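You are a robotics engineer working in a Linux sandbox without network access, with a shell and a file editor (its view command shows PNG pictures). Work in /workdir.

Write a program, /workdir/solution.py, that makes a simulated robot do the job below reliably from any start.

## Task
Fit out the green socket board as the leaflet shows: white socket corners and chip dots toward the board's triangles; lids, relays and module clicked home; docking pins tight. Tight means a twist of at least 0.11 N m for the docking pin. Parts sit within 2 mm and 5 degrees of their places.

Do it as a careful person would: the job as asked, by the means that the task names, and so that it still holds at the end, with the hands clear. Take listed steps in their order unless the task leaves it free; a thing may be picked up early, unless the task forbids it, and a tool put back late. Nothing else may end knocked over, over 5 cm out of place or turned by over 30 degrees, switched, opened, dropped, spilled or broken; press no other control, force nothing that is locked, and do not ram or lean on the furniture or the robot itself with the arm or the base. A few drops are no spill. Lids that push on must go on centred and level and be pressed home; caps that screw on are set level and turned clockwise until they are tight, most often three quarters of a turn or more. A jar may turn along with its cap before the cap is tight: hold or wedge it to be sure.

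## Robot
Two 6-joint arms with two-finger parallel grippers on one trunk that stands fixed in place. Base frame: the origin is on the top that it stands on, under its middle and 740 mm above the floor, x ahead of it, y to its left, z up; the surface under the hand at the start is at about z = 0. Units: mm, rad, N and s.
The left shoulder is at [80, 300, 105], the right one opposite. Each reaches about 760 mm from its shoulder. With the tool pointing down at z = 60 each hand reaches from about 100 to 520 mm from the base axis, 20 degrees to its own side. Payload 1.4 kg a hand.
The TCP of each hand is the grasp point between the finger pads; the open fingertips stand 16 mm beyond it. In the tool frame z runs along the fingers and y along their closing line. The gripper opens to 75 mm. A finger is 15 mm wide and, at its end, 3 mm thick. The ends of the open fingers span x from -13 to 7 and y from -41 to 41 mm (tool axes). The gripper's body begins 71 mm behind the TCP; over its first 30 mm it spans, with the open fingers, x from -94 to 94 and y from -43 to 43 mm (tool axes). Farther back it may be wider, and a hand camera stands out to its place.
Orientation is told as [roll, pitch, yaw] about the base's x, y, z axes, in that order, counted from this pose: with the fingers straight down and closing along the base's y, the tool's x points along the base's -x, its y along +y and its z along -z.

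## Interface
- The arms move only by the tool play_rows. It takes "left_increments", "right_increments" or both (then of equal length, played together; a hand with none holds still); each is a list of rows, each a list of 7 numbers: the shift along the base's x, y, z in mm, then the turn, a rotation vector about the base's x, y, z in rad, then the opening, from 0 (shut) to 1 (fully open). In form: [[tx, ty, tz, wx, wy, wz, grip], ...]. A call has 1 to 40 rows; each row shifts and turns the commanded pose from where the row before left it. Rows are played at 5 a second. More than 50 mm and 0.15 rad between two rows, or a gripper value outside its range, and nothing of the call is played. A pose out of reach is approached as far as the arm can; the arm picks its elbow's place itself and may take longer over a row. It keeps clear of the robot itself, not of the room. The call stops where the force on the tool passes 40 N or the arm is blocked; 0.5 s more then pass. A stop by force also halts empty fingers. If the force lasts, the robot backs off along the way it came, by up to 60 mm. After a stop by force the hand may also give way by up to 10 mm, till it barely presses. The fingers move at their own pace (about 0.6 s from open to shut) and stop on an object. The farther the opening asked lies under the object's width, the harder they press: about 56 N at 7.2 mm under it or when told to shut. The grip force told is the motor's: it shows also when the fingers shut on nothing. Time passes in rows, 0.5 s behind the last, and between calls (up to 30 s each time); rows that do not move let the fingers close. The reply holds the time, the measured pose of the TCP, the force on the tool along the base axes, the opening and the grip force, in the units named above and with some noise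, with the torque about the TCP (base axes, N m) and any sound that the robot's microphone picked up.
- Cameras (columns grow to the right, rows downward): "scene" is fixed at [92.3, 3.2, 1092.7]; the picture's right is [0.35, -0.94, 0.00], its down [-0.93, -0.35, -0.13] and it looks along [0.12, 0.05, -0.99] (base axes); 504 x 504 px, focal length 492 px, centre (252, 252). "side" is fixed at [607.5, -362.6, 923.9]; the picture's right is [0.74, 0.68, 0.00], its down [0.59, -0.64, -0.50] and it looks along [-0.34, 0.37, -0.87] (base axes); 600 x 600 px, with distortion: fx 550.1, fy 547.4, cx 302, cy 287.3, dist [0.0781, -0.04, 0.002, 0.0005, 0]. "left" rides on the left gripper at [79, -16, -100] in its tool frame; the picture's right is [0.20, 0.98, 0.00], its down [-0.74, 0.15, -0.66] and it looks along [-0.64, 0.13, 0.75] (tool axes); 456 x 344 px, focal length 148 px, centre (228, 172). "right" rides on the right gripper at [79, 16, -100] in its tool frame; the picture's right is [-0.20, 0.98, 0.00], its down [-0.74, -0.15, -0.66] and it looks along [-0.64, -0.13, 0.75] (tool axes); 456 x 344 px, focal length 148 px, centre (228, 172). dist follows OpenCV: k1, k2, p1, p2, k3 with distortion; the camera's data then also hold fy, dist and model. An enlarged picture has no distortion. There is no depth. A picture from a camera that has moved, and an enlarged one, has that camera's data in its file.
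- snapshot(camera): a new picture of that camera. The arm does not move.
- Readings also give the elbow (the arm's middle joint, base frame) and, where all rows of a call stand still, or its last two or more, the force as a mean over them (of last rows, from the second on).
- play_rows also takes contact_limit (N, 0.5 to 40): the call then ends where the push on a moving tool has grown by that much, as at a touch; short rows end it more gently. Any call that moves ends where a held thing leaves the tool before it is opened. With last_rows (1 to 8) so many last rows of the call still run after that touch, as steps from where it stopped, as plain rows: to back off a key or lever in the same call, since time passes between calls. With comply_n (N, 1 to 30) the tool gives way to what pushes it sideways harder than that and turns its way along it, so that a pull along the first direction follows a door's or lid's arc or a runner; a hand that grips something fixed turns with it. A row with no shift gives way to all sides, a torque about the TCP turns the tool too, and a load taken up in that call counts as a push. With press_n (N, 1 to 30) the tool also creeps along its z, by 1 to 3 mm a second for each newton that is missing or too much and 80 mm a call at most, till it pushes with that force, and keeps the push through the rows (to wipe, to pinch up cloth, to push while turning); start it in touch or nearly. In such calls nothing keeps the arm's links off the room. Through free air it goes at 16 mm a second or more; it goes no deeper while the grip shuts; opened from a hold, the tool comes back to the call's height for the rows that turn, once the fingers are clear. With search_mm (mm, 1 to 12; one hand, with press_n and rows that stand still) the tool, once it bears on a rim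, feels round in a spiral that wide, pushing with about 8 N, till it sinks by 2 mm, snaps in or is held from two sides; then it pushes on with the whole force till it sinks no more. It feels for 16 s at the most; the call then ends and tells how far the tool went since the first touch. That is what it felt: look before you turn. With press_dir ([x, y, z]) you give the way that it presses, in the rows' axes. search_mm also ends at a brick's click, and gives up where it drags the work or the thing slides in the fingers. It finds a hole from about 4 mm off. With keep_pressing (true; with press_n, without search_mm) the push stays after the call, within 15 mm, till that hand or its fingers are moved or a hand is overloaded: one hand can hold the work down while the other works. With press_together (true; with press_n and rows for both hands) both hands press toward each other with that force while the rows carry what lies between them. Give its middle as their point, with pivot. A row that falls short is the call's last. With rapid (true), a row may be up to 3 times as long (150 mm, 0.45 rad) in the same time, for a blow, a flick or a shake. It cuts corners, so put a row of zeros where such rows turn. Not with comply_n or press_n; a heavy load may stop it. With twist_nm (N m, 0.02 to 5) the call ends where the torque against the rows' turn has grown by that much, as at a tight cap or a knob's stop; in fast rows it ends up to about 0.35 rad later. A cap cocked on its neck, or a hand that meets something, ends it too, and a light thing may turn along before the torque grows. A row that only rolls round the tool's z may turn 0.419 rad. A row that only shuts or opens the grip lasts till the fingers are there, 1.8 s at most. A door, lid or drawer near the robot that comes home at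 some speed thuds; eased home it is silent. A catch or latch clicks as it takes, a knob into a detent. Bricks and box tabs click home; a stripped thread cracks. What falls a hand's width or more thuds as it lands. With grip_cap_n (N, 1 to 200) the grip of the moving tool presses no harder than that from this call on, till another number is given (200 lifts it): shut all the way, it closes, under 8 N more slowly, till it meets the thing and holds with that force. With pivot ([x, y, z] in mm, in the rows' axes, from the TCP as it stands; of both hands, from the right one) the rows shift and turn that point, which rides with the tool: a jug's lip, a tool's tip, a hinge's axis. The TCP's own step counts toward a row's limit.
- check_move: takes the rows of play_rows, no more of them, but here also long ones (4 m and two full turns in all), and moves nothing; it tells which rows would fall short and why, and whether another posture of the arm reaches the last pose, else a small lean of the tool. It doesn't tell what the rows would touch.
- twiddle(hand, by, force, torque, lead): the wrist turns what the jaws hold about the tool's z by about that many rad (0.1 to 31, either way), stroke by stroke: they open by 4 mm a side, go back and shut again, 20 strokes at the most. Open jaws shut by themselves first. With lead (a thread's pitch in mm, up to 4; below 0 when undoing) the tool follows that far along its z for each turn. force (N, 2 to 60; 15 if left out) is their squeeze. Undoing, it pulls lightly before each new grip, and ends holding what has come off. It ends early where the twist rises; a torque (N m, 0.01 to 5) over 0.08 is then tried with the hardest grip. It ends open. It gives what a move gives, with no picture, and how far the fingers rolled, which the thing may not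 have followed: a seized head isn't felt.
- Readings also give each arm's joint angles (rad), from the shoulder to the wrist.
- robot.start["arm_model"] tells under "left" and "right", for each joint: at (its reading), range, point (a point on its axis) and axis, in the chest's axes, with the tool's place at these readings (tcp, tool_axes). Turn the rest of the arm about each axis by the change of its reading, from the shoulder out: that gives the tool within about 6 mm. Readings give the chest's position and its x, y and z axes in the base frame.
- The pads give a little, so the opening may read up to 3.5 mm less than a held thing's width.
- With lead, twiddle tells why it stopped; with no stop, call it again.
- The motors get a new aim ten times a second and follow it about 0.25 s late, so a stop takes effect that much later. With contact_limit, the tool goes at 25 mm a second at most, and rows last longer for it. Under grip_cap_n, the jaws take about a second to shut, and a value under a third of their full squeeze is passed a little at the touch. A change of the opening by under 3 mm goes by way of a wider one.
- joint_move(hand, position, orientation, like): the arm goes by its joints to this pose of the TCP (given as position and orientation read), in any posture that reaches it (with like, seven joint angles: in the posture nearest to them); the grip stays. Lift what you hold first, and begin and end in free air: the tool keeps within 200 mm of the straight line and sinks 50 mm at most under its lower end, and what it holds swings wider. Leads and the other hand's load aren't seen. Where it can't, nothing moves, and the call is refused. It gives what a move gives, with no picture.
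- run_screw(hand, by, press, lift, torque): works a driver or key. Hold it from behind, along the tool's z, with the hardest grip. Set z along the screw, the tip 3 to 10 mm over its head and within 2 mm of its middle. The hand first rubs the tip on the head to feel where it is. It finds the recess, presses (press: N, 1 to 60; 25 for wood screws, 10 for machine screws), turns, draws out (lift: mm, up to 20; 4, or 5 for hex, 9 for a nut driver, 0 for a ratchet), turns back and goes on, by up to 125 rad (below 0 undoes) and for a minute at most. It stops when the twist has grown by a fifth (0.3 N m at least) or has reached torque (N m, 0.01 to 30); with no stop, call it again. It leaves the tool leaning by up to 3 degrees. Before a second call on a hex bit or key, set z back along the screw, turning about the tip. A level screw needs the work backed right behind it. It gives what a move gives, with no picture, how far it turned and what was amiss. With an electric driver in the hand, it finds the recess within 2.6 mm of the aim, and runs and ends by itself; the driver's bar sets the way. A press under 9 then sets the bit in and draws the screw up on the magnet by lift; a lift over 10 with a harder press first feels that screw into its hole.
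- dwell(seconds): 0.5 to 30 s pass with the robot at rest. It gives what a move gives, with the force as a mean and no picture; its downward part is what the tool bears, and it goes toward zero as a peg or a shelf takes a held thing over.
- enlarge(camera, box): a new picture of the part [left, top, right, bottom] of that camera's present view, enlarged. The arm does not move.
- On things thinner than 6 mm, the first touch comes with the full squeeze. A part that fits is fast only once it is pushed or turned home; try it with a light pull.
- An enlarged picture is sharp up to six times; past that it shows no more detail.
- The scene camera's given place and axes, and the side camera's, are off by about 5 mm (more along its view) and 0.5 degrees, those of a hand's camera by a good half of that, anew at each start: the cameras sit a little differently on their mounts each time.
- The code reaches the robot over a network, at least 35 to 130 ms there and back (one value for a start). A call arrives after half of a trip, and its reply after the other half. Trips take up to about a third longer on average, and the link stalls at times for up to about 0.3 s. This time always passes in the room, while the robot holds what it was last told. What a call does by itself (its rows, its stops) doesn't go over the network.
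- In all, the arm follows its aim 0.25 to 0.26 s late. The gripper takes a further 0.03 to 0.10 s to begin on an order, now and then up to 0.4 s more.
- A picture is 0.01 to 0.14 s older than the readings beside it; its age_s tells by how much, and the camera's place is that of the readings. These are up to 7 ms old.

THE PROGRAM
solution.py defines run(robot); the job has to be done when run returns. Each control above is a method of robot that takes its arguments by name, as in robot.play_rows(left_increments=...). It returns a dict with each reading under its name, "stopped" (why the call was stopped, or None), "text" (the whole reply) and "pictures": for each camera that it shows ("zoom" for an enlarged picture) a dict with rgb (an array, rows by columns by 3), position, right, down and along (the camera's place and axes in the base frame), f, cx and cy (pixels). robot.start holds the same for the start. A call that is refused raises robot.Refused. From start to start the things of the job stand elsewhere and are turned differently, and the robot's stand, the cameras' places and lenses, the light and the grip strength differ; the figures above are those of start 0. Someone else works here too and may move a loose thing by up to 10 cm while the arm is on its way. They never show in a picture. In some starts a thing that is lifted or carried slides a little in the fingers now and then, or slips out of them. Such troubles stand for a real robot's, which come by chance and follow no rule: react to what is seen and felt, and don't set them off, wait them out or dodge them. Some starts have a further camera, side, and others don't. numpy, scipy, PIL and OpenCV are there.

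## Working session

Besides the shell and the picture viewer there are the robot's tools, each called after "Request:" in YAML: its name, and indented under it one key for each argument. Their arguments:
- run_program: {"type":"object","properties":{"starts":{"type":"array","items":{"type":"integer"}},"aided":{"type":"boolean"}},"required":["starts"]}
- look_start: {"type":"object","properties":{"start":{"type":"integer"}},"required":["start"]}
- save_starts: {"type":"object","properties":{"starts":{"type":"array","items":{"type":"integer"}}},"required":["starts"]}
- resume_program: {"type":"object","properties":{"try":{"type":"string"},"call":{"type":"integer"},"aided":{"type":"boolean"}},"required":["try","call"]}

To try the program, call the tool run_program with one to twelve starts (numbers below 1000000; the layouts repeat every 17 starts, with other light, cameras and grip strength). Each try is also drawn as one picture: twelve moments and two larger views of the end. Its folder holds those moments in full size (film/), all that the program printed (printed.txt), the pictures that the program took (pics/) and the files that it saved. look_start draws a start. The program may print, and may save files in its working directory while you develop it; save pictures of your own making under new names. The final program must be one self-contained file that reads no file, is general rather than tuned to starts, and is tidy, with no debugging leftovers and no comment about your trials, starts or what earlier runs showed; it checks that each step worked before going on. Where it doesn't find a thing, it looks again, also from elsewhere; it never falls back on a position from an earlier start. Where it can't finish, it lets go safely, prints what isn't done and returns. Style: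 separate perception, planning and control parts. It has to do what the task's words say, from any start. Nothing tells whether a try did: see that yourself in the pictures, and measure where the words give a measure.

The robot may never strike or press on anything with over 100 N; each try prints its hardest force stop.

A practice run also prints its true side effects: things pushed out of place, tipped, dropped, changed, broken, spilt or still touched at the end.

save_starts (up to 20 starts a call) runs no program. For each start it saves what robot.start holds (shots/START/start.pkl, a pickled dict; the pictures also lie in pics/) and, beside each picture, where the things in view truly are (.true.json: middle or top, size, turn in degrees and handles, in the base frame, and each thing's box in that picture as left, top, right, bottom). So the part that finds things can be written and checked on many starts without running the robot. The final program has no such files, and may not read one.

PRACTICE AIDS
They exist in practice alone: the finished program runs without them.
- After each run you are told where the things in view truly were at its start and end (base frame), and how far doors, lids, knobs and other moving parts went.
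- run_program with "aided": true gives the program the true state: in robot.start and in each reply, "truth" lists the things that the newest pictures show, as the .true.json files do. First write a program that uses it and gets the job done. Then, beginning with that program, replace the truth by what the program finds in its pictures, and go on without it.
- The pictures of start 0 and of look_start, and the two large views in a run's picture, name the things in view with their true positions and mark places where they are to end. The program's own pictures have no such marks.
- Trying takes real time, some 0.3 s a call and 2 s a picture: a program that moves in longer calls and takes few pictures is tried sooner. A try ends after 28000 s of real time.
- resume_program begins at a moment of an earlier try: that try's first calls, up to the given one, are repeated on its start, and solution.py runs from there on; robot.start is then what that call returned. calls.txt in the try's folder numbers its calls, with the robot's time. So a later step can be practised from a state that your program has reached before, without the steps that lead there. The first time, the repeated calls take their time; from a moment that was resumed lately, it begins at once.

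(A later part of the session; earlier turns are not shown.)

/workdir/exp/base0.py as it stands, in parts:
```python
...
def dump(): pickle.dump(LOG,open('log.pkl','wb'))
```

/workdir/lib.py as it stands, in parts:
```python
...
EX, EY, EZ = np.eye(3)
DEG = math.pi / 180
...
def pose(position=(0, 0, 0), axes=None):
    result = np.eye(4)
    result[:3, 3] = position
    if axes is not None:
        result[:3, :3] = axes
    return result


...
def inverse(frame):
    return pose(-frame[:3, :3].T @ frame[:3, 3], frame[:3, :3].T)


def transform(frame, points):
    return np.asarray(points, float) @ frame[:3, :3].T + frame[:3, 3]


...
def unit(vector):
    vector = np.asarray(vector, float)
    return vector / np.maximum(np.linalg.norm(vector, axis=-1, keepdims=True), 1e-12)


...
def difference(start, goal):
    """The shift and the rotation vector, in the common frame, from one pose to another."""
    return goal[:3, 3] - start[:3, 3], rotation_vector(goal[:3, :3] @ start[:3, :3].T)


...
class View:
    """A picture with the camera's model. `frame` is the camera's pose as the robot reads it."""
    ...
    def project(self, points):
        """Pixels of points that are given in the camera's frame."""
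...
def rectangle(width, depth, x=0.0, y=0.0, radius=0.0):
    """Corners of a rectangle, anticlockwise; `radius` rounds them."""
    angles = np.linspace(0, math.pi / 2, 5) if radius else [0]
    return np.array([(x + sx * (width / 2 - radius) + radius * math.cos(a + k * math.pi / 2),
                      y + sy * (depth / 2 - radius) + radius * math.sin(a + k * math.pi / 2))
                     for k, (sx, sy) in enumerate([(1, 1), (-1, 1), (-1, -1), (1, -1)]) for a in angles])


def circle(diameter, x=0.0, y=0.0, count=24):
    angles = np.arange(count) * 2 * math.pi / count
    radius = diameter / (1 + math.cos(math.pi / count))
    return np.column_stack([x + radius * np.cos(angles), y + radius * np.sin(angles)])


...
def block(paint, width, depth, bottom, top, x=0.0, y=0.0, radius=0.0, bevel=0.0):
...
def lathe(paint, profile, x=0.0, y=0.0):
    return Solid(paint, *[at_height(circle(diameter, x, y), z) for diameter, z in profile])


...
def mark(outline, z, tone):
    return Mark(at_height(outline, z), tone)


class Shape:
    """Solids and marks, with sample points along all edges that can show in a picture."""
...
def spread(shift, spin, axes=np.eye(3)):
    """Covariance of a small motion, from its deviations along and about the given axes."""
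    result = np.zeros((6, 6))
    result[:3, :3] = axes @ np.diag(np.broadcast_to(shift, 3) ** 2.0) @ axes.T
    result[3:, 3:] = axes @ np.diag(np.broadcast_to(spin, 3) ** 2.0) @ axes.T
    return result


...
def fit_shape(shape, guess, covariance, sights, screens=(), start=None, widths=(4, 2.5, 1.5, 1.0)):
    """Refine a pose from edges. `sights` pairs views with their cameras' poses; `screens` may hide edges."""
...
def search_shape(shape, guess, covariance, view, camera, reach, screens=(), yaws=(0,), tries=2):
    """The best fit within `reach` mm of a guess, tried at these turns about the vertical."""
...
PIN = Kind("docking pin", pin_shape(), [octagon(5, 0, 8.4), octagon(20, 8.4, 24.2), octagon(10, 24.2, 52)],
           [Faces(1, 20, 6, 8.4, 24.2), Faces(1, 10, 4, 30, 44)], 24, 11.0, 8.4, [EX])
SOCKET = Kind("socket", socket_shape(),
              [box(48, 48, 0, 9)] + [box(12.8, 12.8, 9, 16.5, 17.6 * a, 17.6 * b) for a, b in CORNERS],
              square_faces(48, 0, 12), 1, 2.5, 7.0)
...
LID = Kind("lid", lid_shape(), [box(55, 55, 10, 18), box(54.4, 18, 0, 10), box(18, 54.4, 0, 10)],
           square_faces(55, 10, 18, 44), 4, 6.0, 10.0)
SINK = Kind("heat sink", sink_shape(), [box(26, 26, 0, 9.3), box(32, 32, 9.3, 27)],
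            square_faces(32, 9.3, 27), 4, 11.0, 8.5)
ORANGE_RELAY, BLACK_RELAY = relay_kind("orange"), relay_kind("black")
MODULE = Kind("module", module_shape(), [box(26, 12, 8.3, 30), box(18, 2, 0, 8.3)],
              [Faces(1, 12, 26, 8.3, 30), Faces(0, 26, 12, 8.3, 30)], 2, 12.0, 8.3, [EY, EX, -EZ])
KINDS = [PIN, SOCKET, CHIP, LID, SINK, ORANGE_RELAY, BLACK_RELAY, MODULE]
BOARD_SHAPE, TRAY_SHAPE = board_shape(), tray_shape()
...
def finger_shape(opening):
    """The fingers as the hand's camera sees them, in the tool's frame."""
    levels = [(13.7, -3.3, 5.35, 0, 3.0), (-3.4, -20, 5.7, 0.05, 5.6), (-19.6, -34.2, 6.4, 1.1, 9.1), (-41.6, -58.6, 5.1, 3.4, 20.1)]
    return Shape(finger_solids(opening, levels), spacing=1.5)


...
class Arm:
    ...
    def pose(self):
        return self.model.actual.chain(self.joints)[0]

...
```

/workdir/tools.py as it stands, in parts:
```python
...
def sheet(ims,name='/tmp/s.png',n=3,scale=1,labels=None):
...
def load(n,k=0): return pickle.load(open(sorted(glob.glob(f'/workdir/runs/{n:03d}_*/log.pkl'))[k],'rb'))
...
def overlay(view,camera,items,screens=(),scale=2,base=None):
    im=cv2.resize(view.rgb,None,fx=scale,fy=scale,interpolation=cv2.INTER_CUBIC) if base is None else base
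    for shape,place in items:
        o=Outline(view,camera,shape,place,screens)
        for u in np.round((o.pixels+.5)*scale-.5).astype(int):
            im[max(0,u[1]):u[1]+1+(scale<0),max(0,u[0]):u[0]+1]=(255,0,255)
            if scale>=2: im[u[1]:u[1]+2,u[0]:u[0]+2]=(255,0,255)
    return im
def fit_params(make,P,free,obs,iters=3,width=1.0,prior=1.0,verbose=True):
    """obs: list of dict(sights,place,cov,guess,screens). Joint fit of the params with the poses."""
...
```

View /tmp/s.png

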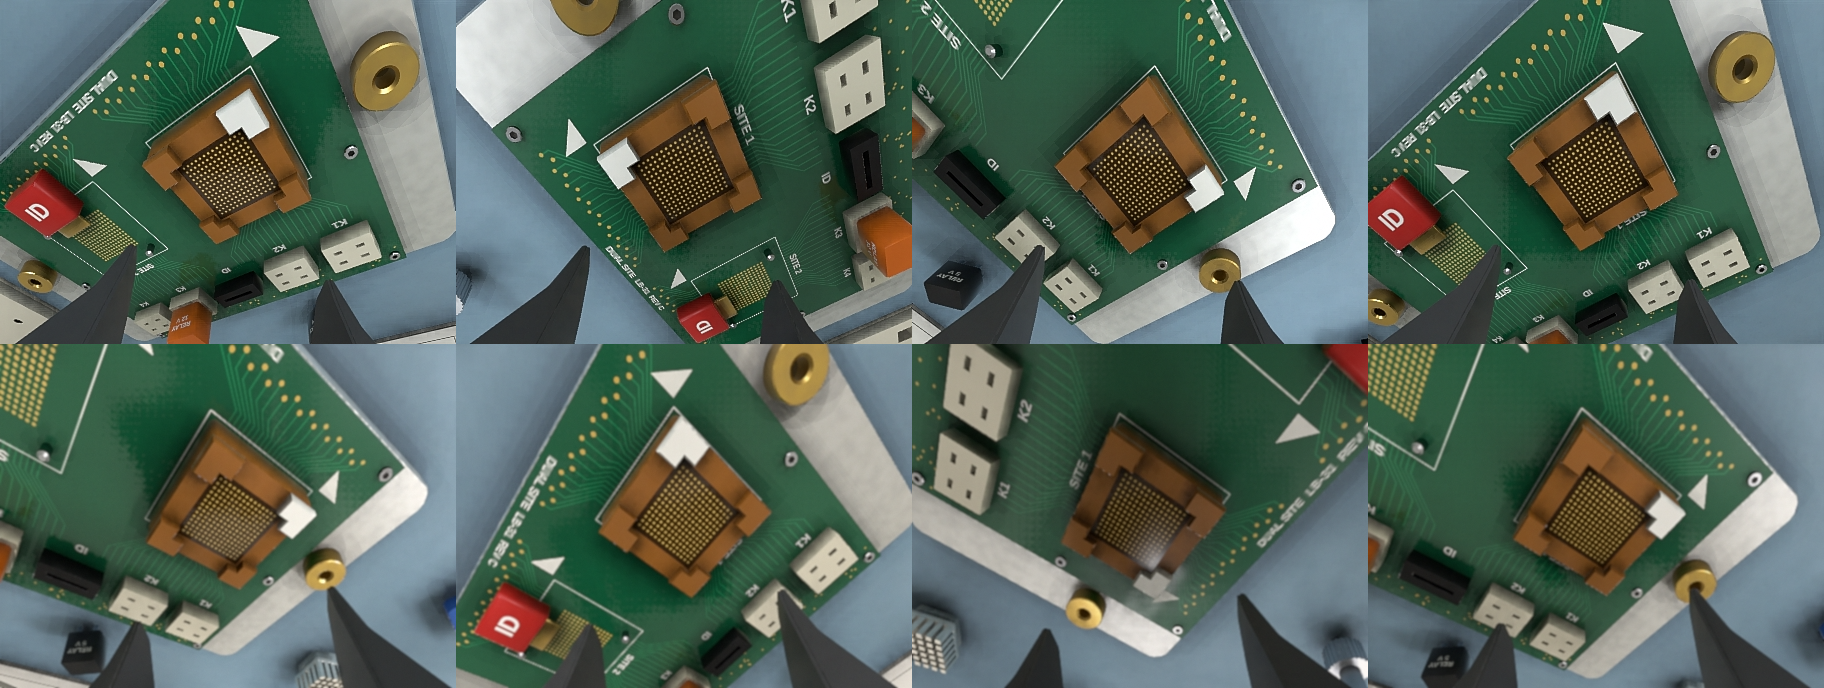

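```bash
cd /workdir && cat > exp/mv.py <<'EOF'
from tools import *
import m_parts as M, sys
def view_of(l):
    v=View(dict(rgb=l['rgb'],right=EX,down=EY,along=EZ,position=[0,0,0],f=l['focal'][0],cx=l['centre'][0]+.5,cy=l['centre'][1]+.5)); return v
def sights(L,kind):
    out=[]
    for l in L:
        if KINDS[l['kind']] is not kind: continue
        v=view_of(l); scr=[(finger_shape(75),l['tool'],1),(kind.screen,l['place'],1.5)]+[(KINDS[k].screen,p,1.5) for k,p in l['parts']]
        f=search_shape(BOARD_SHAPE,l['board'],spread(3,1*DEG),v,l['cam'],5,scr); f=fit_shape(BOARD_SHAPE,f.pose,spread(5,3*DEG),[(v,l['cam'])],scr,widths=(2,1.5,1,1))
        out.append((v,inverse(f.pose)@l['cam'],inverse(l['board'])@l['place'],f.support,l))
    return out
CUR={'socket':(SOCKET,M.socket,dict(W=48,z0=0,zb=12,R=2,po=23.9,pi=11.2,pk=16.15,H=16.5,pad=31,b=.4,pb=.4)),
'lid':(LID,M.lid,dict(W=54.8,zb=10,H=18,R=4.7,win=27,lt=2.2,lw=17.8,lo=27.2,z0=0,sd=4.4,s=21.15,sz=0.3,b=.5)),
'sink':(SINK,M.sink,dict(W=32,bw=25.7,z0=0,z1=9.3,z2=12.8,H=26.6,f=3.23)),
'pin':(PIN,M.pin,dict(d0=5,z1=8.4,D=19.9,z2=24.2,d=10,z3=43,d4=8.85,z4=47,d5=3.05,H=52)),
'relay':(ORANGE_RELAY,M.relay,dict(W=21.4,D=15.5,z1=7.3,H=31,R=1.2,bw=2.9,bt=1,z0=0,bx=5.5,by=4,b=.4)),
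'module':(MODULE,M.module,dict(W=25.2,D=11.5,z1=8.3,H=30,R=2,bw=18,bt=1.2,z0=0,b=.4))}
if __name__=='__main__':
  LL=[load(20,0),load(20,1)]
  for name in sys.argv[1:]:
    kind,make,P=CUR[name]; obs=[]; ims=[]
    for L in LL:
        S=sights(L,kind)
        if not S: continue
        print(name,'board',[round(s[3],2) for s in S])
        g=S[0][2]; scr=[(BOARD_SHAPE,np.eye(4),-.5)]
        f=fit_shape(kind.shape,g,spread(3,3*DEG),[s[:2] for s in S],scr,widths=(8,6,4,2.5,1.5,1)); print('  joint',f.pose[:3,3].round(2),'nominal',g[:3,3].round(2),(difference(g,f.pose)[1]/DEG).round(1),round(f.support,2))
        for s in S:
            h=fit_shape(kind.shape,f.pose,spread(3,1*DEG),[s[:2]],scr); d=h.pose[:3,3]-f.pose[:3,3]; u=unit(s[1][:3,3]-f.pose[:3,3]); print('   along %.2f across %.2f'%(d@u,np.linalg.norm(d-u*(d@u))),end='')
        print(); obs.append(dict(sights=[s[:2] for s in S],place=f.pose,guess=f.pose,cov=spread(2,2*DEG),screens=scr))
    fixed={'socket':['H'],'lid':['H','z0'],'sink':['H','z0'],'pin':['H'],'relay':['H','z0','bw','bt','bx','by'],'module':['H']}[name]
    P=fit_params(make,P,[k for k in P if k not in fixed],obs,6,1.2); S=make(P); print([o['place'][:3,3].round(2) for o in obs])
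    for v,c in obs[-1]['sights'][::2]+obs[0]['sights'][1::2]:
        u=v.project(transform(inverse(c)@(obs[-1] if len(ims)<4 else obs[0])['place'],kind.middle)).astype(int); r=110
        im=overlay(v,c,[(S,(obs[-1] if len(ims)<4 else obs[0])['place'])],scr,scale=2); im=np.pad(im,((2*r,2*r),(2*r,2*r),(0,0))); ims.append(im[2*u[1]:2*u[1]+4*r,2*u[0]:2*u[0]+4*r])
    sheet(ims,f'/tmp/mv_{name}.png',n=4)
EOF
./py exp/mv.py socket relay module lid sink pin
```

```text
socket board [np.float64(0.76), np.float64(0.8), np.float64(0.85), np.float64(0.84), np.float64(0.81), np.float64(0.84), np.float64(0.87), np.float64(0.84)]
  joint [-42.05 -22.23  17.3 ] nominal [-42.  -22.   17.2] [ 0.1  0.1 -0.1] 0.69
   along 0.91 across 0.26   along 1.39 across 0.26   along 1.50 across 0.32   along 1.65 across 0.37   along 0.53 across 0.24   along 1.40 across 0.34   along 1.27 across 0.50   along 1.33 across 0.32
socket board [np.float64(0.77), np.float64(0.81), np.float64(0.86), np.float64(0.85), np.float64(0.74), np.float64(0.75), np.float64(0.82), np.float64(0.77)]
  joint [-42.31 -21.94  17.39] nominal [-42.  -22.   17.2] [ 0.   0.1 -0.1] 0.67
   along -0.68 across 0.10   along 0.55 across 0.14   along -0.14 across 0.05   along 0.00 across 0.15   along 1.90 across 0.38   along 2.18 across 0.32   along 1.56 across 0.58   along 2.28 across 0.46
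support 0.76 W=48.12(0.09) z0=-0.75(1.00) zb=12.05(0.06) R=2.49(0.30) po=23.87(0.03) pi=11.27(0.03) pk=16.13(0.04) pad=30.83(0.05) b=0.11(0.05) pb=0.15(0.03)
[array([-42.04, -22.31,  17.17]), array([-42.28, -21.99,  17.23])]
relay board [np.float64(0.82), np.float64(0.8), np.float64(0.8), np.float64(0.81), np.float64(0.81), np.float64(0.82), np.float64(0.83), np.float64(0.82)]
  joint [35.09 47.82 19.3 ] nominal [35.  48.  18.8] [0.4 0.5 0.3] 0.54
   along 0.72 across 0.06   along -0.62 across 0.52   along 3.69 across 0.24   along 0.71 across 0.07   along 1.61 across 0.31   along 3.06 across 0.11   along 4.45 across 1.10   along 3.29 across 0.30
relay board [np.float64(0.82), np.float64(0.81), np.float64(0.81), np.float64(0.82), np.float64(0.75), np.float64(0.76), np.float64(0.76), np.float64(0.75)]
  joint [35.07 47.86 19.24] nominal [35.  48.  18.8] [0.2 0.5 0.3] 0.5
   along 0.81 across 0.04   along -0.17 across 0.46   along 3.43 across 0.14   along 0.85 across 0.03   along 2.15 across 0.44   along 3.58 across 0.15   along 3.30 across 0.34   along 4.10 across 0.35
support 0.72 W=22.14(0.06) D=16.09(0.05) z1=8.60(0.10) R=1.75(0.10) b=0.16(0.03)
[array([35.34, 47.86, 18.59]), array([35.37, 47.88, 18.54])]
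module board [np.float64(0.81), np.float64(0.87), np.float64(0.77), np.float64(0.78), np.float64(0.81), np.float64(0.76), np.float64(0.83), np.float64(0.79)]
  joint [ 42.35 -33.97  23.45] nominal [ 42. -35.  24.] [-0.7 -0.5 -0.6] 0.58
   along 2.89 across 0.50   along 3.15 across 0.42   along 2.56 across 0.28   along 2.57 across 0.50   along 3.58 across 0.39   along 3.19 across 0.34   along 1.79 across 0.38   along 3.17 across 0.38
module board [np.float64(0.82), np.float64(0.86), np.float64(0.78), np.float64(0.78), np.float64(0.73), np.float64(0.68), np.float64(0.78), np.float64(0.7)]
  joint [ 42.43 -33.99  23.5 ] nominal [ 42. -35.  24.] [-0.5 -0.7 -0.2] 0.55
   along 2.72 across 0.48   along 3.27 across 0.54   along 1.94 across 0.16   along 2.06 across 0.47   along 3.95 across 0.38   along 3.77 across 0.32   along 2.88 across 0.43   along 3.85 across 0.41
support 0.79 W=26.45(0.08) D=12.36(0.17) z1=7.95(0.04) R=2.86(0.18) bw=18.22(0.07) bt=0.90(0.17) z0=-0.33(0.05) b=0.67(0.06)
[array([ 42.32, -34.01,  23.21]), array([ 42.43, -34.06,  23.24])]
lid board [np.float64(0.78), np.float64(0.82), np.float64(0.86), np.float64(0.85), np.float64(0.75), np.float64(0.76), np.float64(0.81), np.float64(0.77)]
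  joint [-42.33 -21.75  24.18] nominal [-42.  -22.   23.7] [1.  0.  0.4] 0.63
   along 0.32 across 0.16   along 0.61 across 0.07   along 0.68 across 0.17   along 0.73 across 0.13   along 1.28 across 0.13   along 1.42 across 0.15   along 1.00 across 0.30   along 1.14 across 0.09
support 0.77 W=54.96(0.08) zb=10.11(0.21) R=4.78(0.15) win=26.62(0.07) lt=1.52(0.42) lw=17.40(0.29) lo=27.08(0.06) sd=4.38(1.00) s=21.05(1.00) sz=-0.08(1.00) b=0.09(0.05)
[array([-42.35, -21.88,  23.89])]
sink board [np.float64(0.77), np.float64(0.82), np.float64(0.85), np.float64(0.85), np.float64(0.76), np.float64(0.75), np.float64(0.83), np.float64(0.77)]
  joint [-41.87 -21.97  32.92] nominal [-42.  -22.   33.2] [0.3 0.2 0.2] 0.69
   along -0.26 across 0.10   along 0.06 across 0.02   along 0.03 across 0.03   along 0.16 across 0.06   along 0.04 across 0.14   along 0.32 across 0.07   along 0.14 across 0.07   along 0.30 across 0.06
support 0.73 W=32.11(0.03) bw=24.87(0.37) z1=9.69(0.19) z2=12.41(0.16) f=3.35(0.02)
[array([-41.86, -22.03,  32.91])]
pin board [np.float64(0.88), np.float64(0.9), np.float64(0.83), np.float64(0.88), np.float64(0.65), np.float64(0.78), np.float64(0.69), np.float64(0.7)]
  joint [102.97 -21.96  21.92] nominal [103.  -22.   21.4] [ 0. -0.  0.] 0.63
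   along -0.28 across 0.19   along -1.16 across 0.13   along -2.47 across 0.30   along -0.18 across 0.17   along -0.19 across 0.34   along -2.05 across 0.24   along -0.99 across 0.30   along -2.18 across 0.20
support 0.69 d0=5.00(1.00) z1=7.76(0.20) D=19.58(0.05) z2=23.85(0.16) d=10.06(0.07) z3=43.52(0.48) d4=7.30(0.31) z4=49.26(0.39) d5=2.85(0.13)
[array([102.98, -21.94,  22.15])]
```

```bash
cd /workdir && ./py -c "
from tools import *
sheet([np.array(Image.open(f'/tmp/mv_{n}.png')) for n in ('relay','module')],n=1,scale=.9)"
```

```text
(no output)
```

View /tmp/s.png

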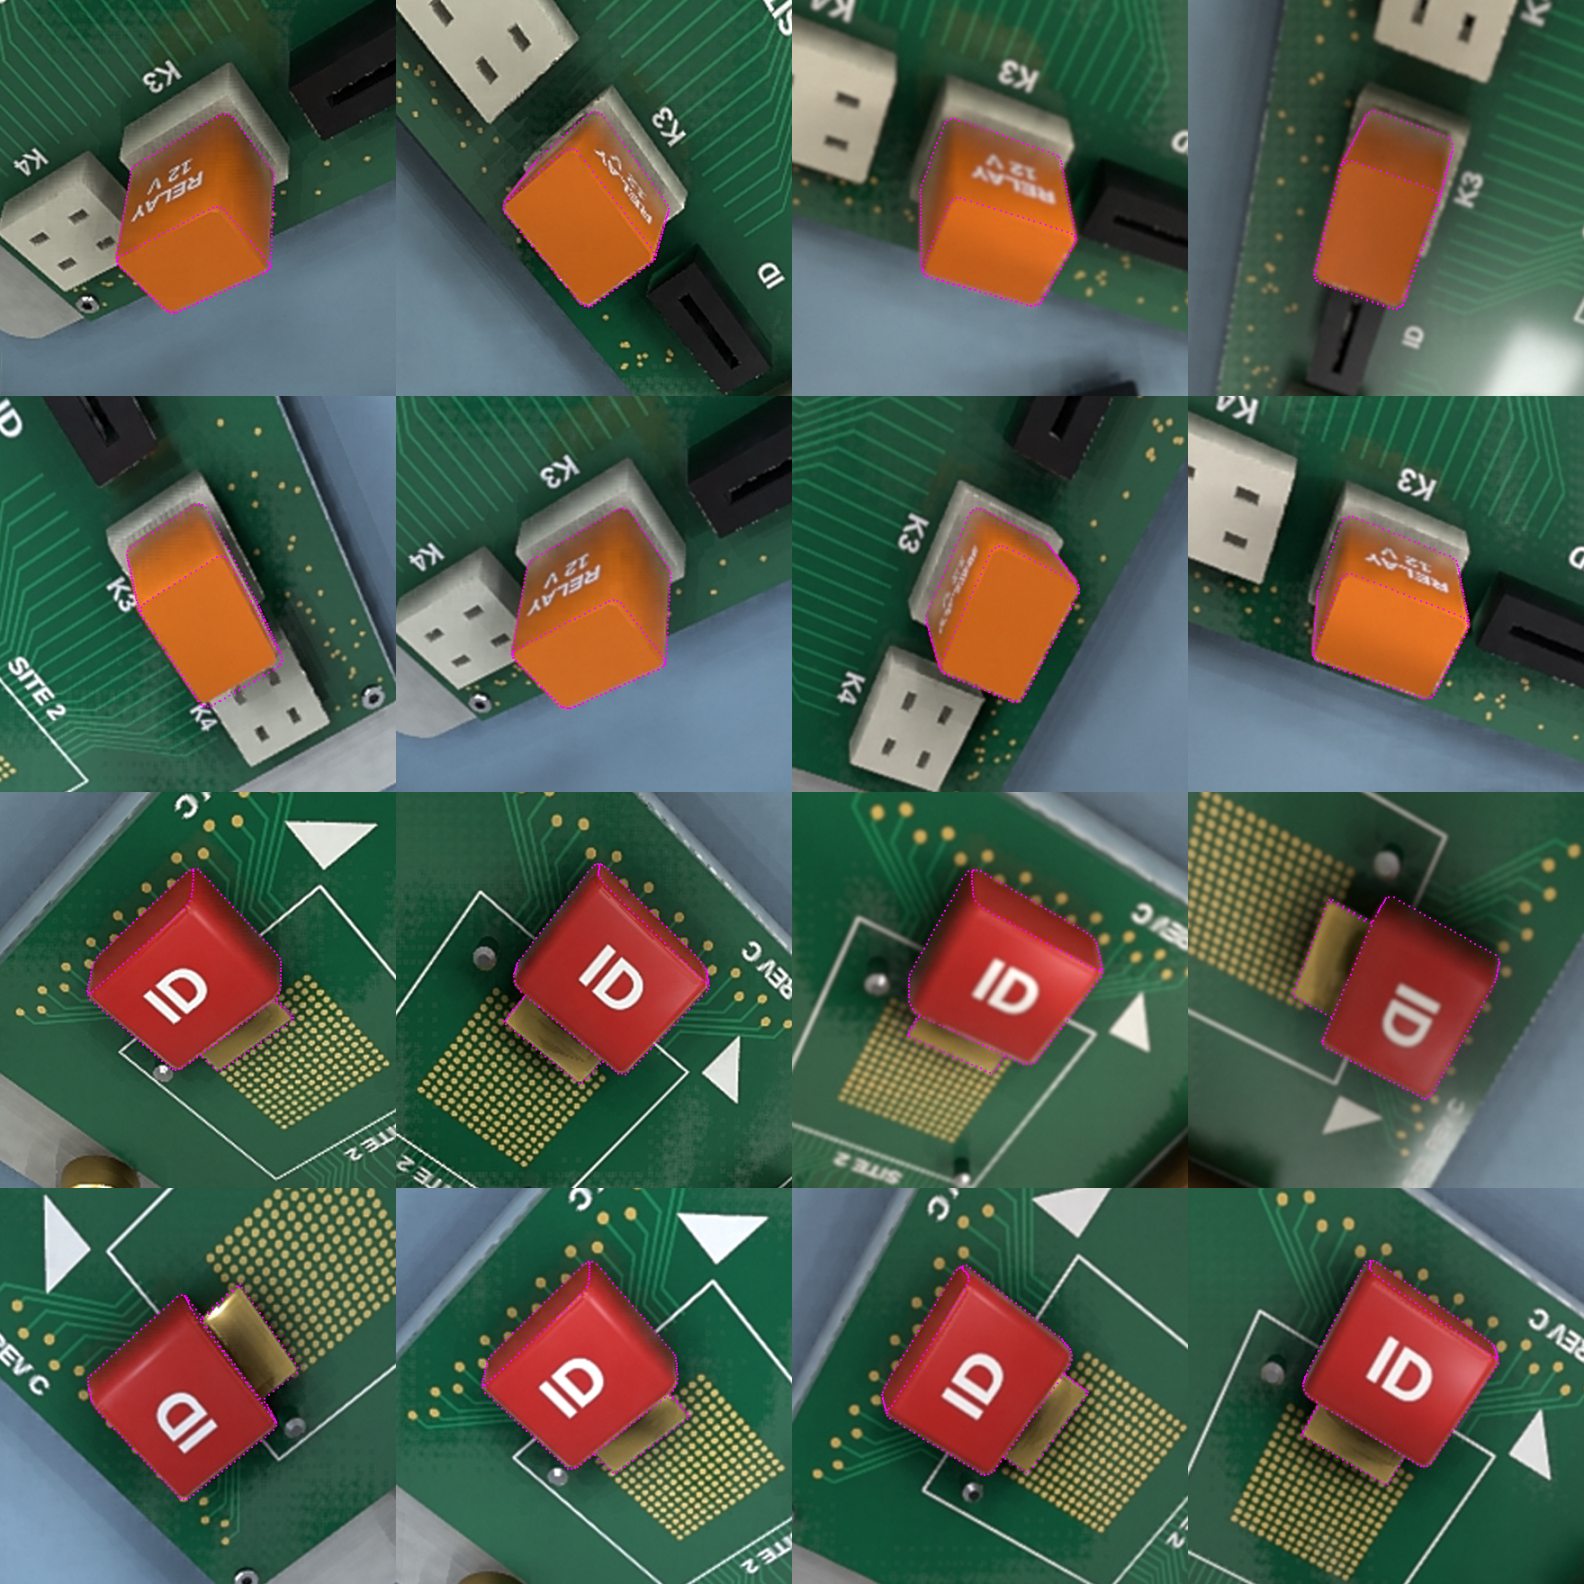

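```bash
cd /workdir && ./py -c "
from tools import *
import mv
L=load(20,1); S=mv.sights(L,SOCKET); ims=[]
for v,c,g,_,l in [S[0],S[1],S[2],S[3]]:
    u=v.project(transform(inverse(c)@g,SOCKET.middle)).astype(int); r=85
    im=cv2.resize(v.rgb[u[1]-r:u[1]+r,u[0]-r:u[0]+r],None,fx=4.5,fy=4.5,interpolation=cv2.INTER_CUBIC); ims.append(im)
sheet(ims,n=2)"
```

```text
(no output)
```

View /tmp/s.png

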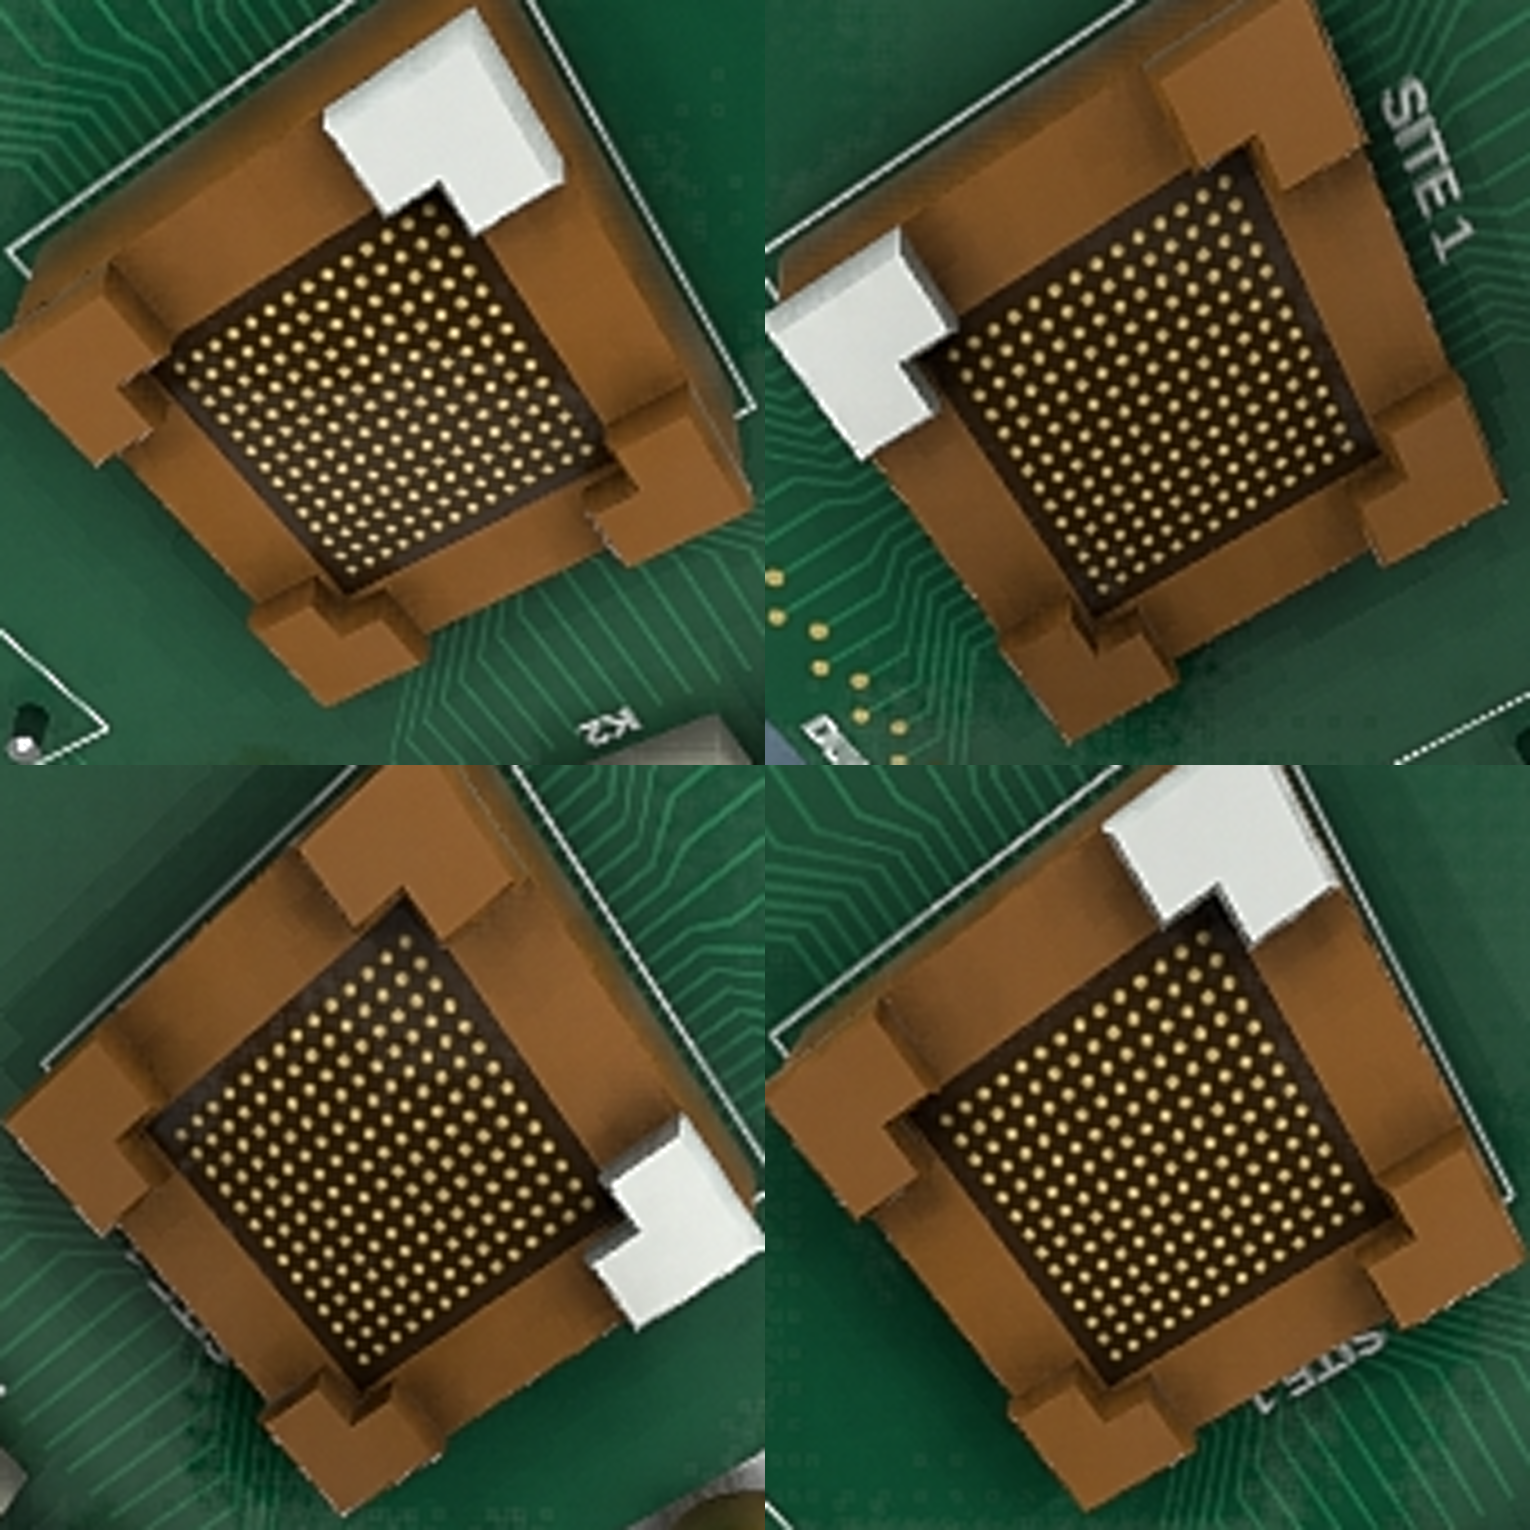

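```bash
cd /workdir && cat > exp/mvb.py <<'EOF'
from tools import *
import mv
PB=dict(W=231.2,D=150.2,R=8.3,zp=14,zt=17.2,pw=180,pd=150,sx=42,sy=-22,so=50.8,si=49.1,gp=18.5,gd=3.8,gz=24.1,k1=35,k2=68,ky=48,kw=24,kd=20,kr=1.0,kz=26.1,hx=5.5,hy=4,hw=3.85,hd=1.85,iw=27.7,id=11.6,iz=27,jw=18.8,jd=2.1,bx=103,by=-22,bd=20,bz=23.8,bh=8,scx=85,scy=69,scd=5.2,scz=18.8,t0=26.9,t1=37.3,dp=3.6,dy=-65.1,dd=1.25,dr=1.8,z0=0)
def board(p):
    g=type('G',(),p)
    S=[block('metal',g.W,g.D,g.z0,g.zp,radius=g.R),block('green',g.pw,g.pd,g.zp,g.zt),block('black',g.iw,g.id,g.zt,g.iz,0,g.ky)]
    M=[mark(rectangle(g.jw,g.jd,0,g.ky),g.iz,-1)]
    for s in(-1,1):
        x=s*g.sx
        M+=[mark(rectangle(g.so,g.so,x,g.sy),g.zt,1),mark(rectangle(g.si,g.si,x,g.sy),g.zt,-1),mark(np.array([(x-g.t1,g.sy-g.t0),(x-g.t0,g.sy-g.t1),(x-g.t0,g.sy-g.t0)]),g.zt,1)]
        M+=[mark(circle(g.dr,x+(i-9)*g.dp,g.dy+g.dd*(1 if i%2 else -1),8),g.zt,1) for i in range(19)]
        S+=[lathe('metal',[(g.gd,g.zt),(g.gd,g.gz-1),(g.gd-1.5,g.gz)],x+k*g.gp,g.sy-k*g.gp) for k in(-1,1)]
        for kx in (g.k1,g.k2):
            S.append(block('white',g.kw,g.kd,g.zt,g.kz,s*kx,g.ky,radius=g.kr))
            M+=[mark(rectangle(g.hw,g.hd,s*kx+a*g.hx,g.ky+b*g.hy),g.kz,-1) for a in(-1,1) for b in(-1,1)]
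        S.append(lathe('brass',[(g.bd,g.zp),(g.bd,g.bz)],s*g.bx,g.by)); M.append(mark(circle(g.bh,s*g.bx,g.by),g.bz,0))
        S+=[lathe('metal',[(g.scd,g.zt),(g.scd,g.scz)],s*g.scx,k*g.scy) for k in(-1,0,1)]
    return Shape(S,M,1.5)
if __name__=='__main__':
    obs=[]
    for L in (load(20,0),load(20,1)):
        for kind in (SOCKET,ORANGE_RELAY,MODULE,PIN):
            for v,c,g,s,l in mv.sights(L,kind):
                B=l['board']; cam=B@c
                obs.append(dict(sights=[(v,cam)],place=B,cov=spread(5,3*DEG),screens=[(finger_shape(75),l['tool'],2),(kind.screen,l['place'],1.5)]+[(KINDS[k].screen,p,1.5) for k,p in l['parts']]))
    P=fit_params(board,PB,[k for k in PB if k not in('zt','sx','sy','z0')],obs,4,1.0); S=board(P)
    pickle.dump(P,open('/tmp/board2.pkl','wb'))
    sheet([overlay(*obs[i]['sights'][0],[(S,obs[i]['place'])],obs[i]['screens']) for i in (8,9,10,50)],n=2)
EOF
time ./py exp/mvb.py
```

```text
support 0.81 W=230.91(0.10) D=149.88(0.06) R=8.18(0.19) zp=14.25(0.05) pw=179.79(0.06) pd=149.70(0.06) so=50.84(0.03) si=49.00(0.03) gp=18.49(0.03) gd=3.66(0.06) gz=24.19(0.11) k1=35.00(0.03) k2=67.96(0.03) ky=47.91(0.03) kw=23.99(0.04) kd=19.81(0.03) kr=0.34(0.11) kz=26.10(0.04) hx=5.50(0.03) hy=4.00(0.02) hw=3.80(0.07) hd=1.76(0.05) iw=27.70(0.06) id=11.63(0.04) iz=26.89(0.05) jw=18.71(0.17) jd=1.97(0.06) bx=102.93(0.05) by=-22.03(0.04) bd=19.89(0.05) bz=23.62(0.08) bh=8.05(0.09) scx=84.98(0.04) scy=68.93(0.05) scd=5.22(0.04) scz=18.72(0.07) t0=26.81(0.03) t1=37.32(0.06) dp=3.60(0.00) dy=-65.15(0.03) dd=1.24(0.02) dr=1.80(0.03)
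real	0m48.675s
user	0m48.026s
sys	0m0.399s
```

View /tmp/s.png

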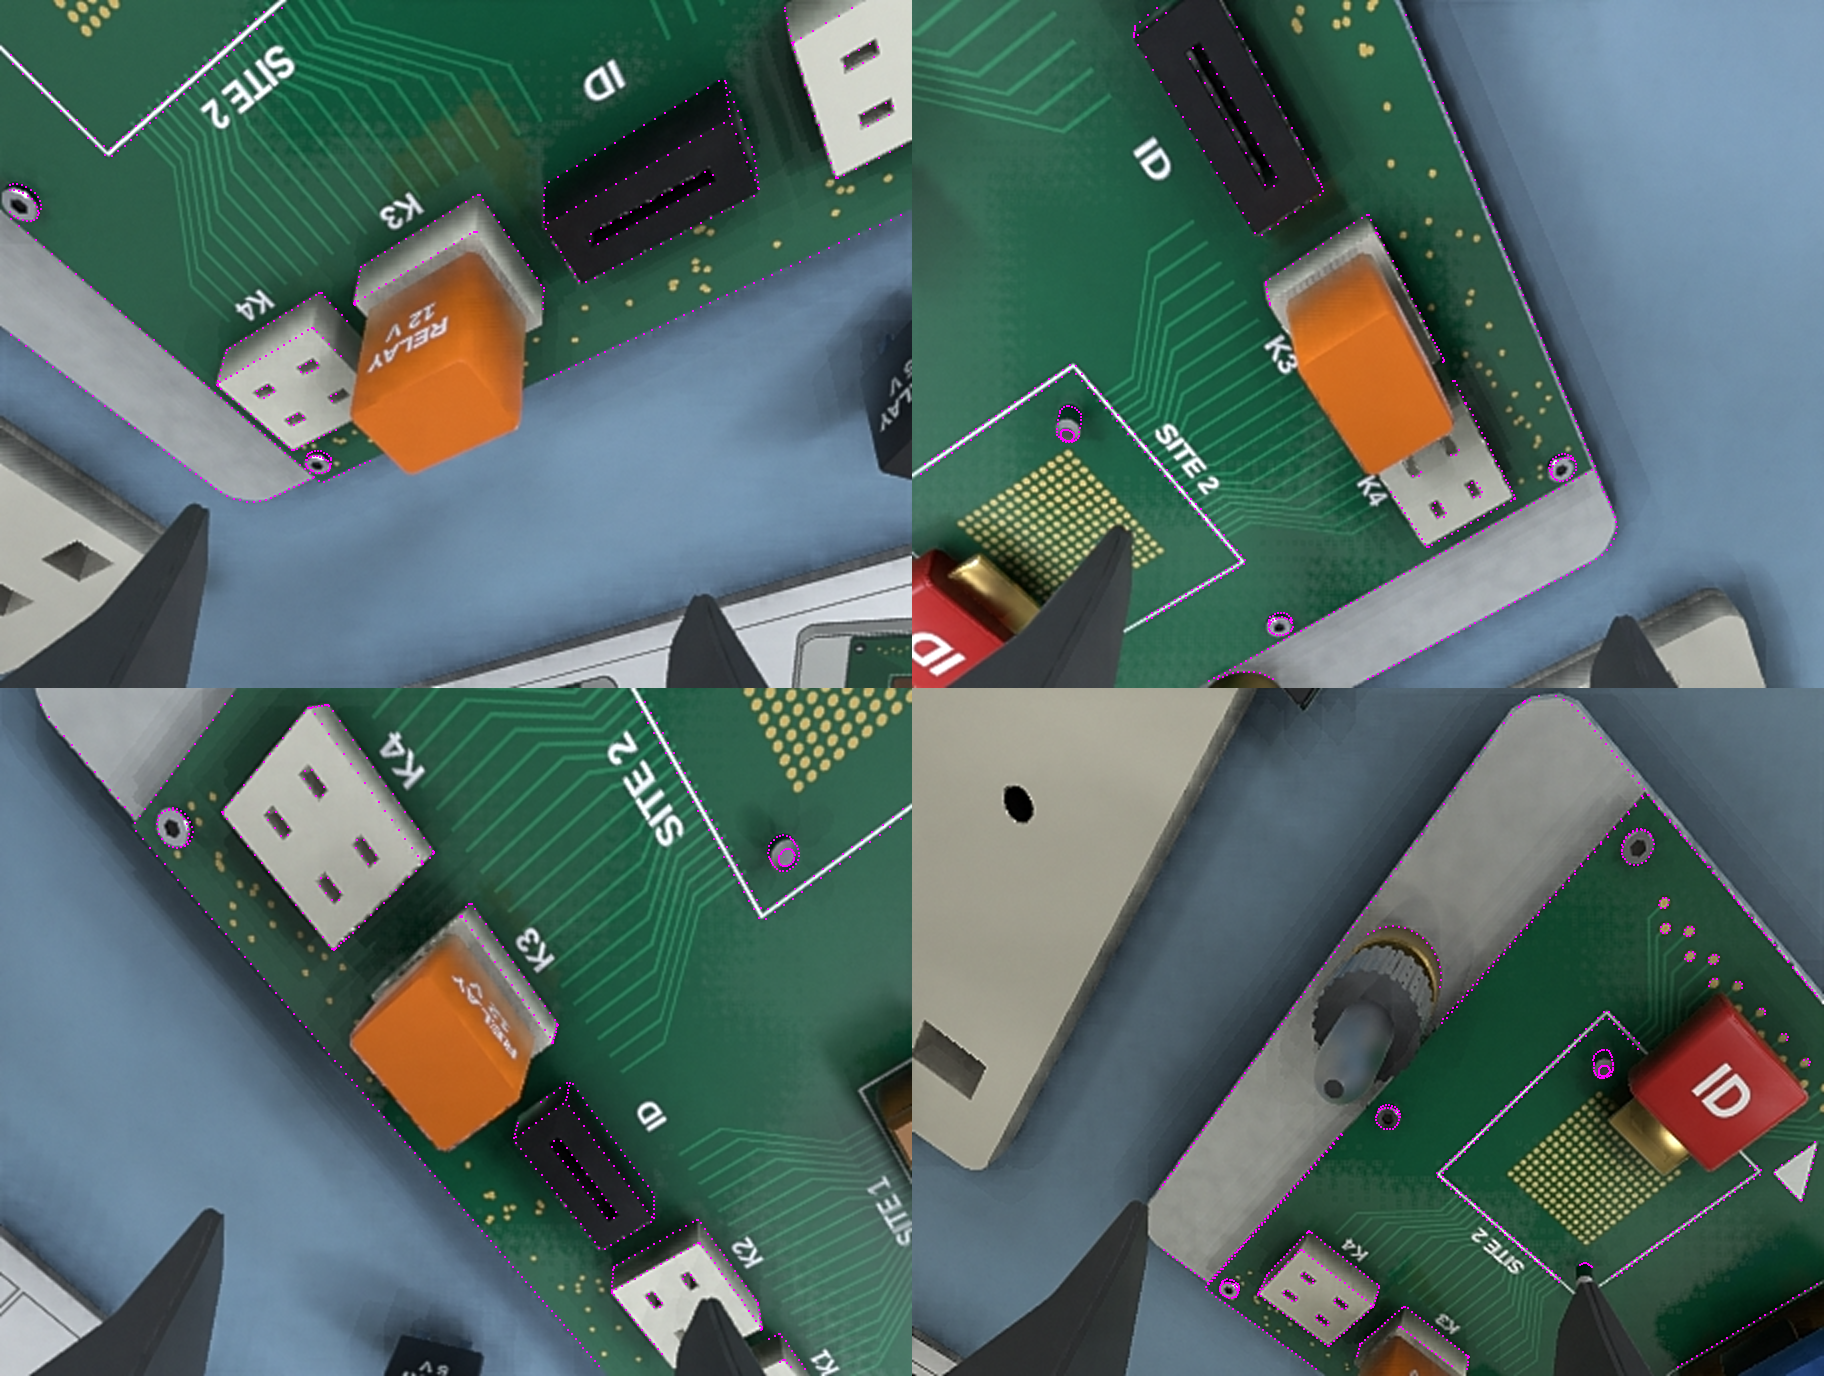

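```bash
cd /workdir && ./py -c "
from tools import *
L=load(5); ims=[]
for name in ('relay','black','chip'):
  for l in [l for l in L if l['tag']==name][:4]:
    a=l['pic']['rgb']; h,w=a.shape[:2]; ims.append(cv2.resize(a[h//2-110:h//2+110,w//2-110:w//2+110],None,fx=2,fy=2,interpolation=cv2.INTER_CUBIC))
sheet(ims,n=4)"
```

```text
(no output)
```

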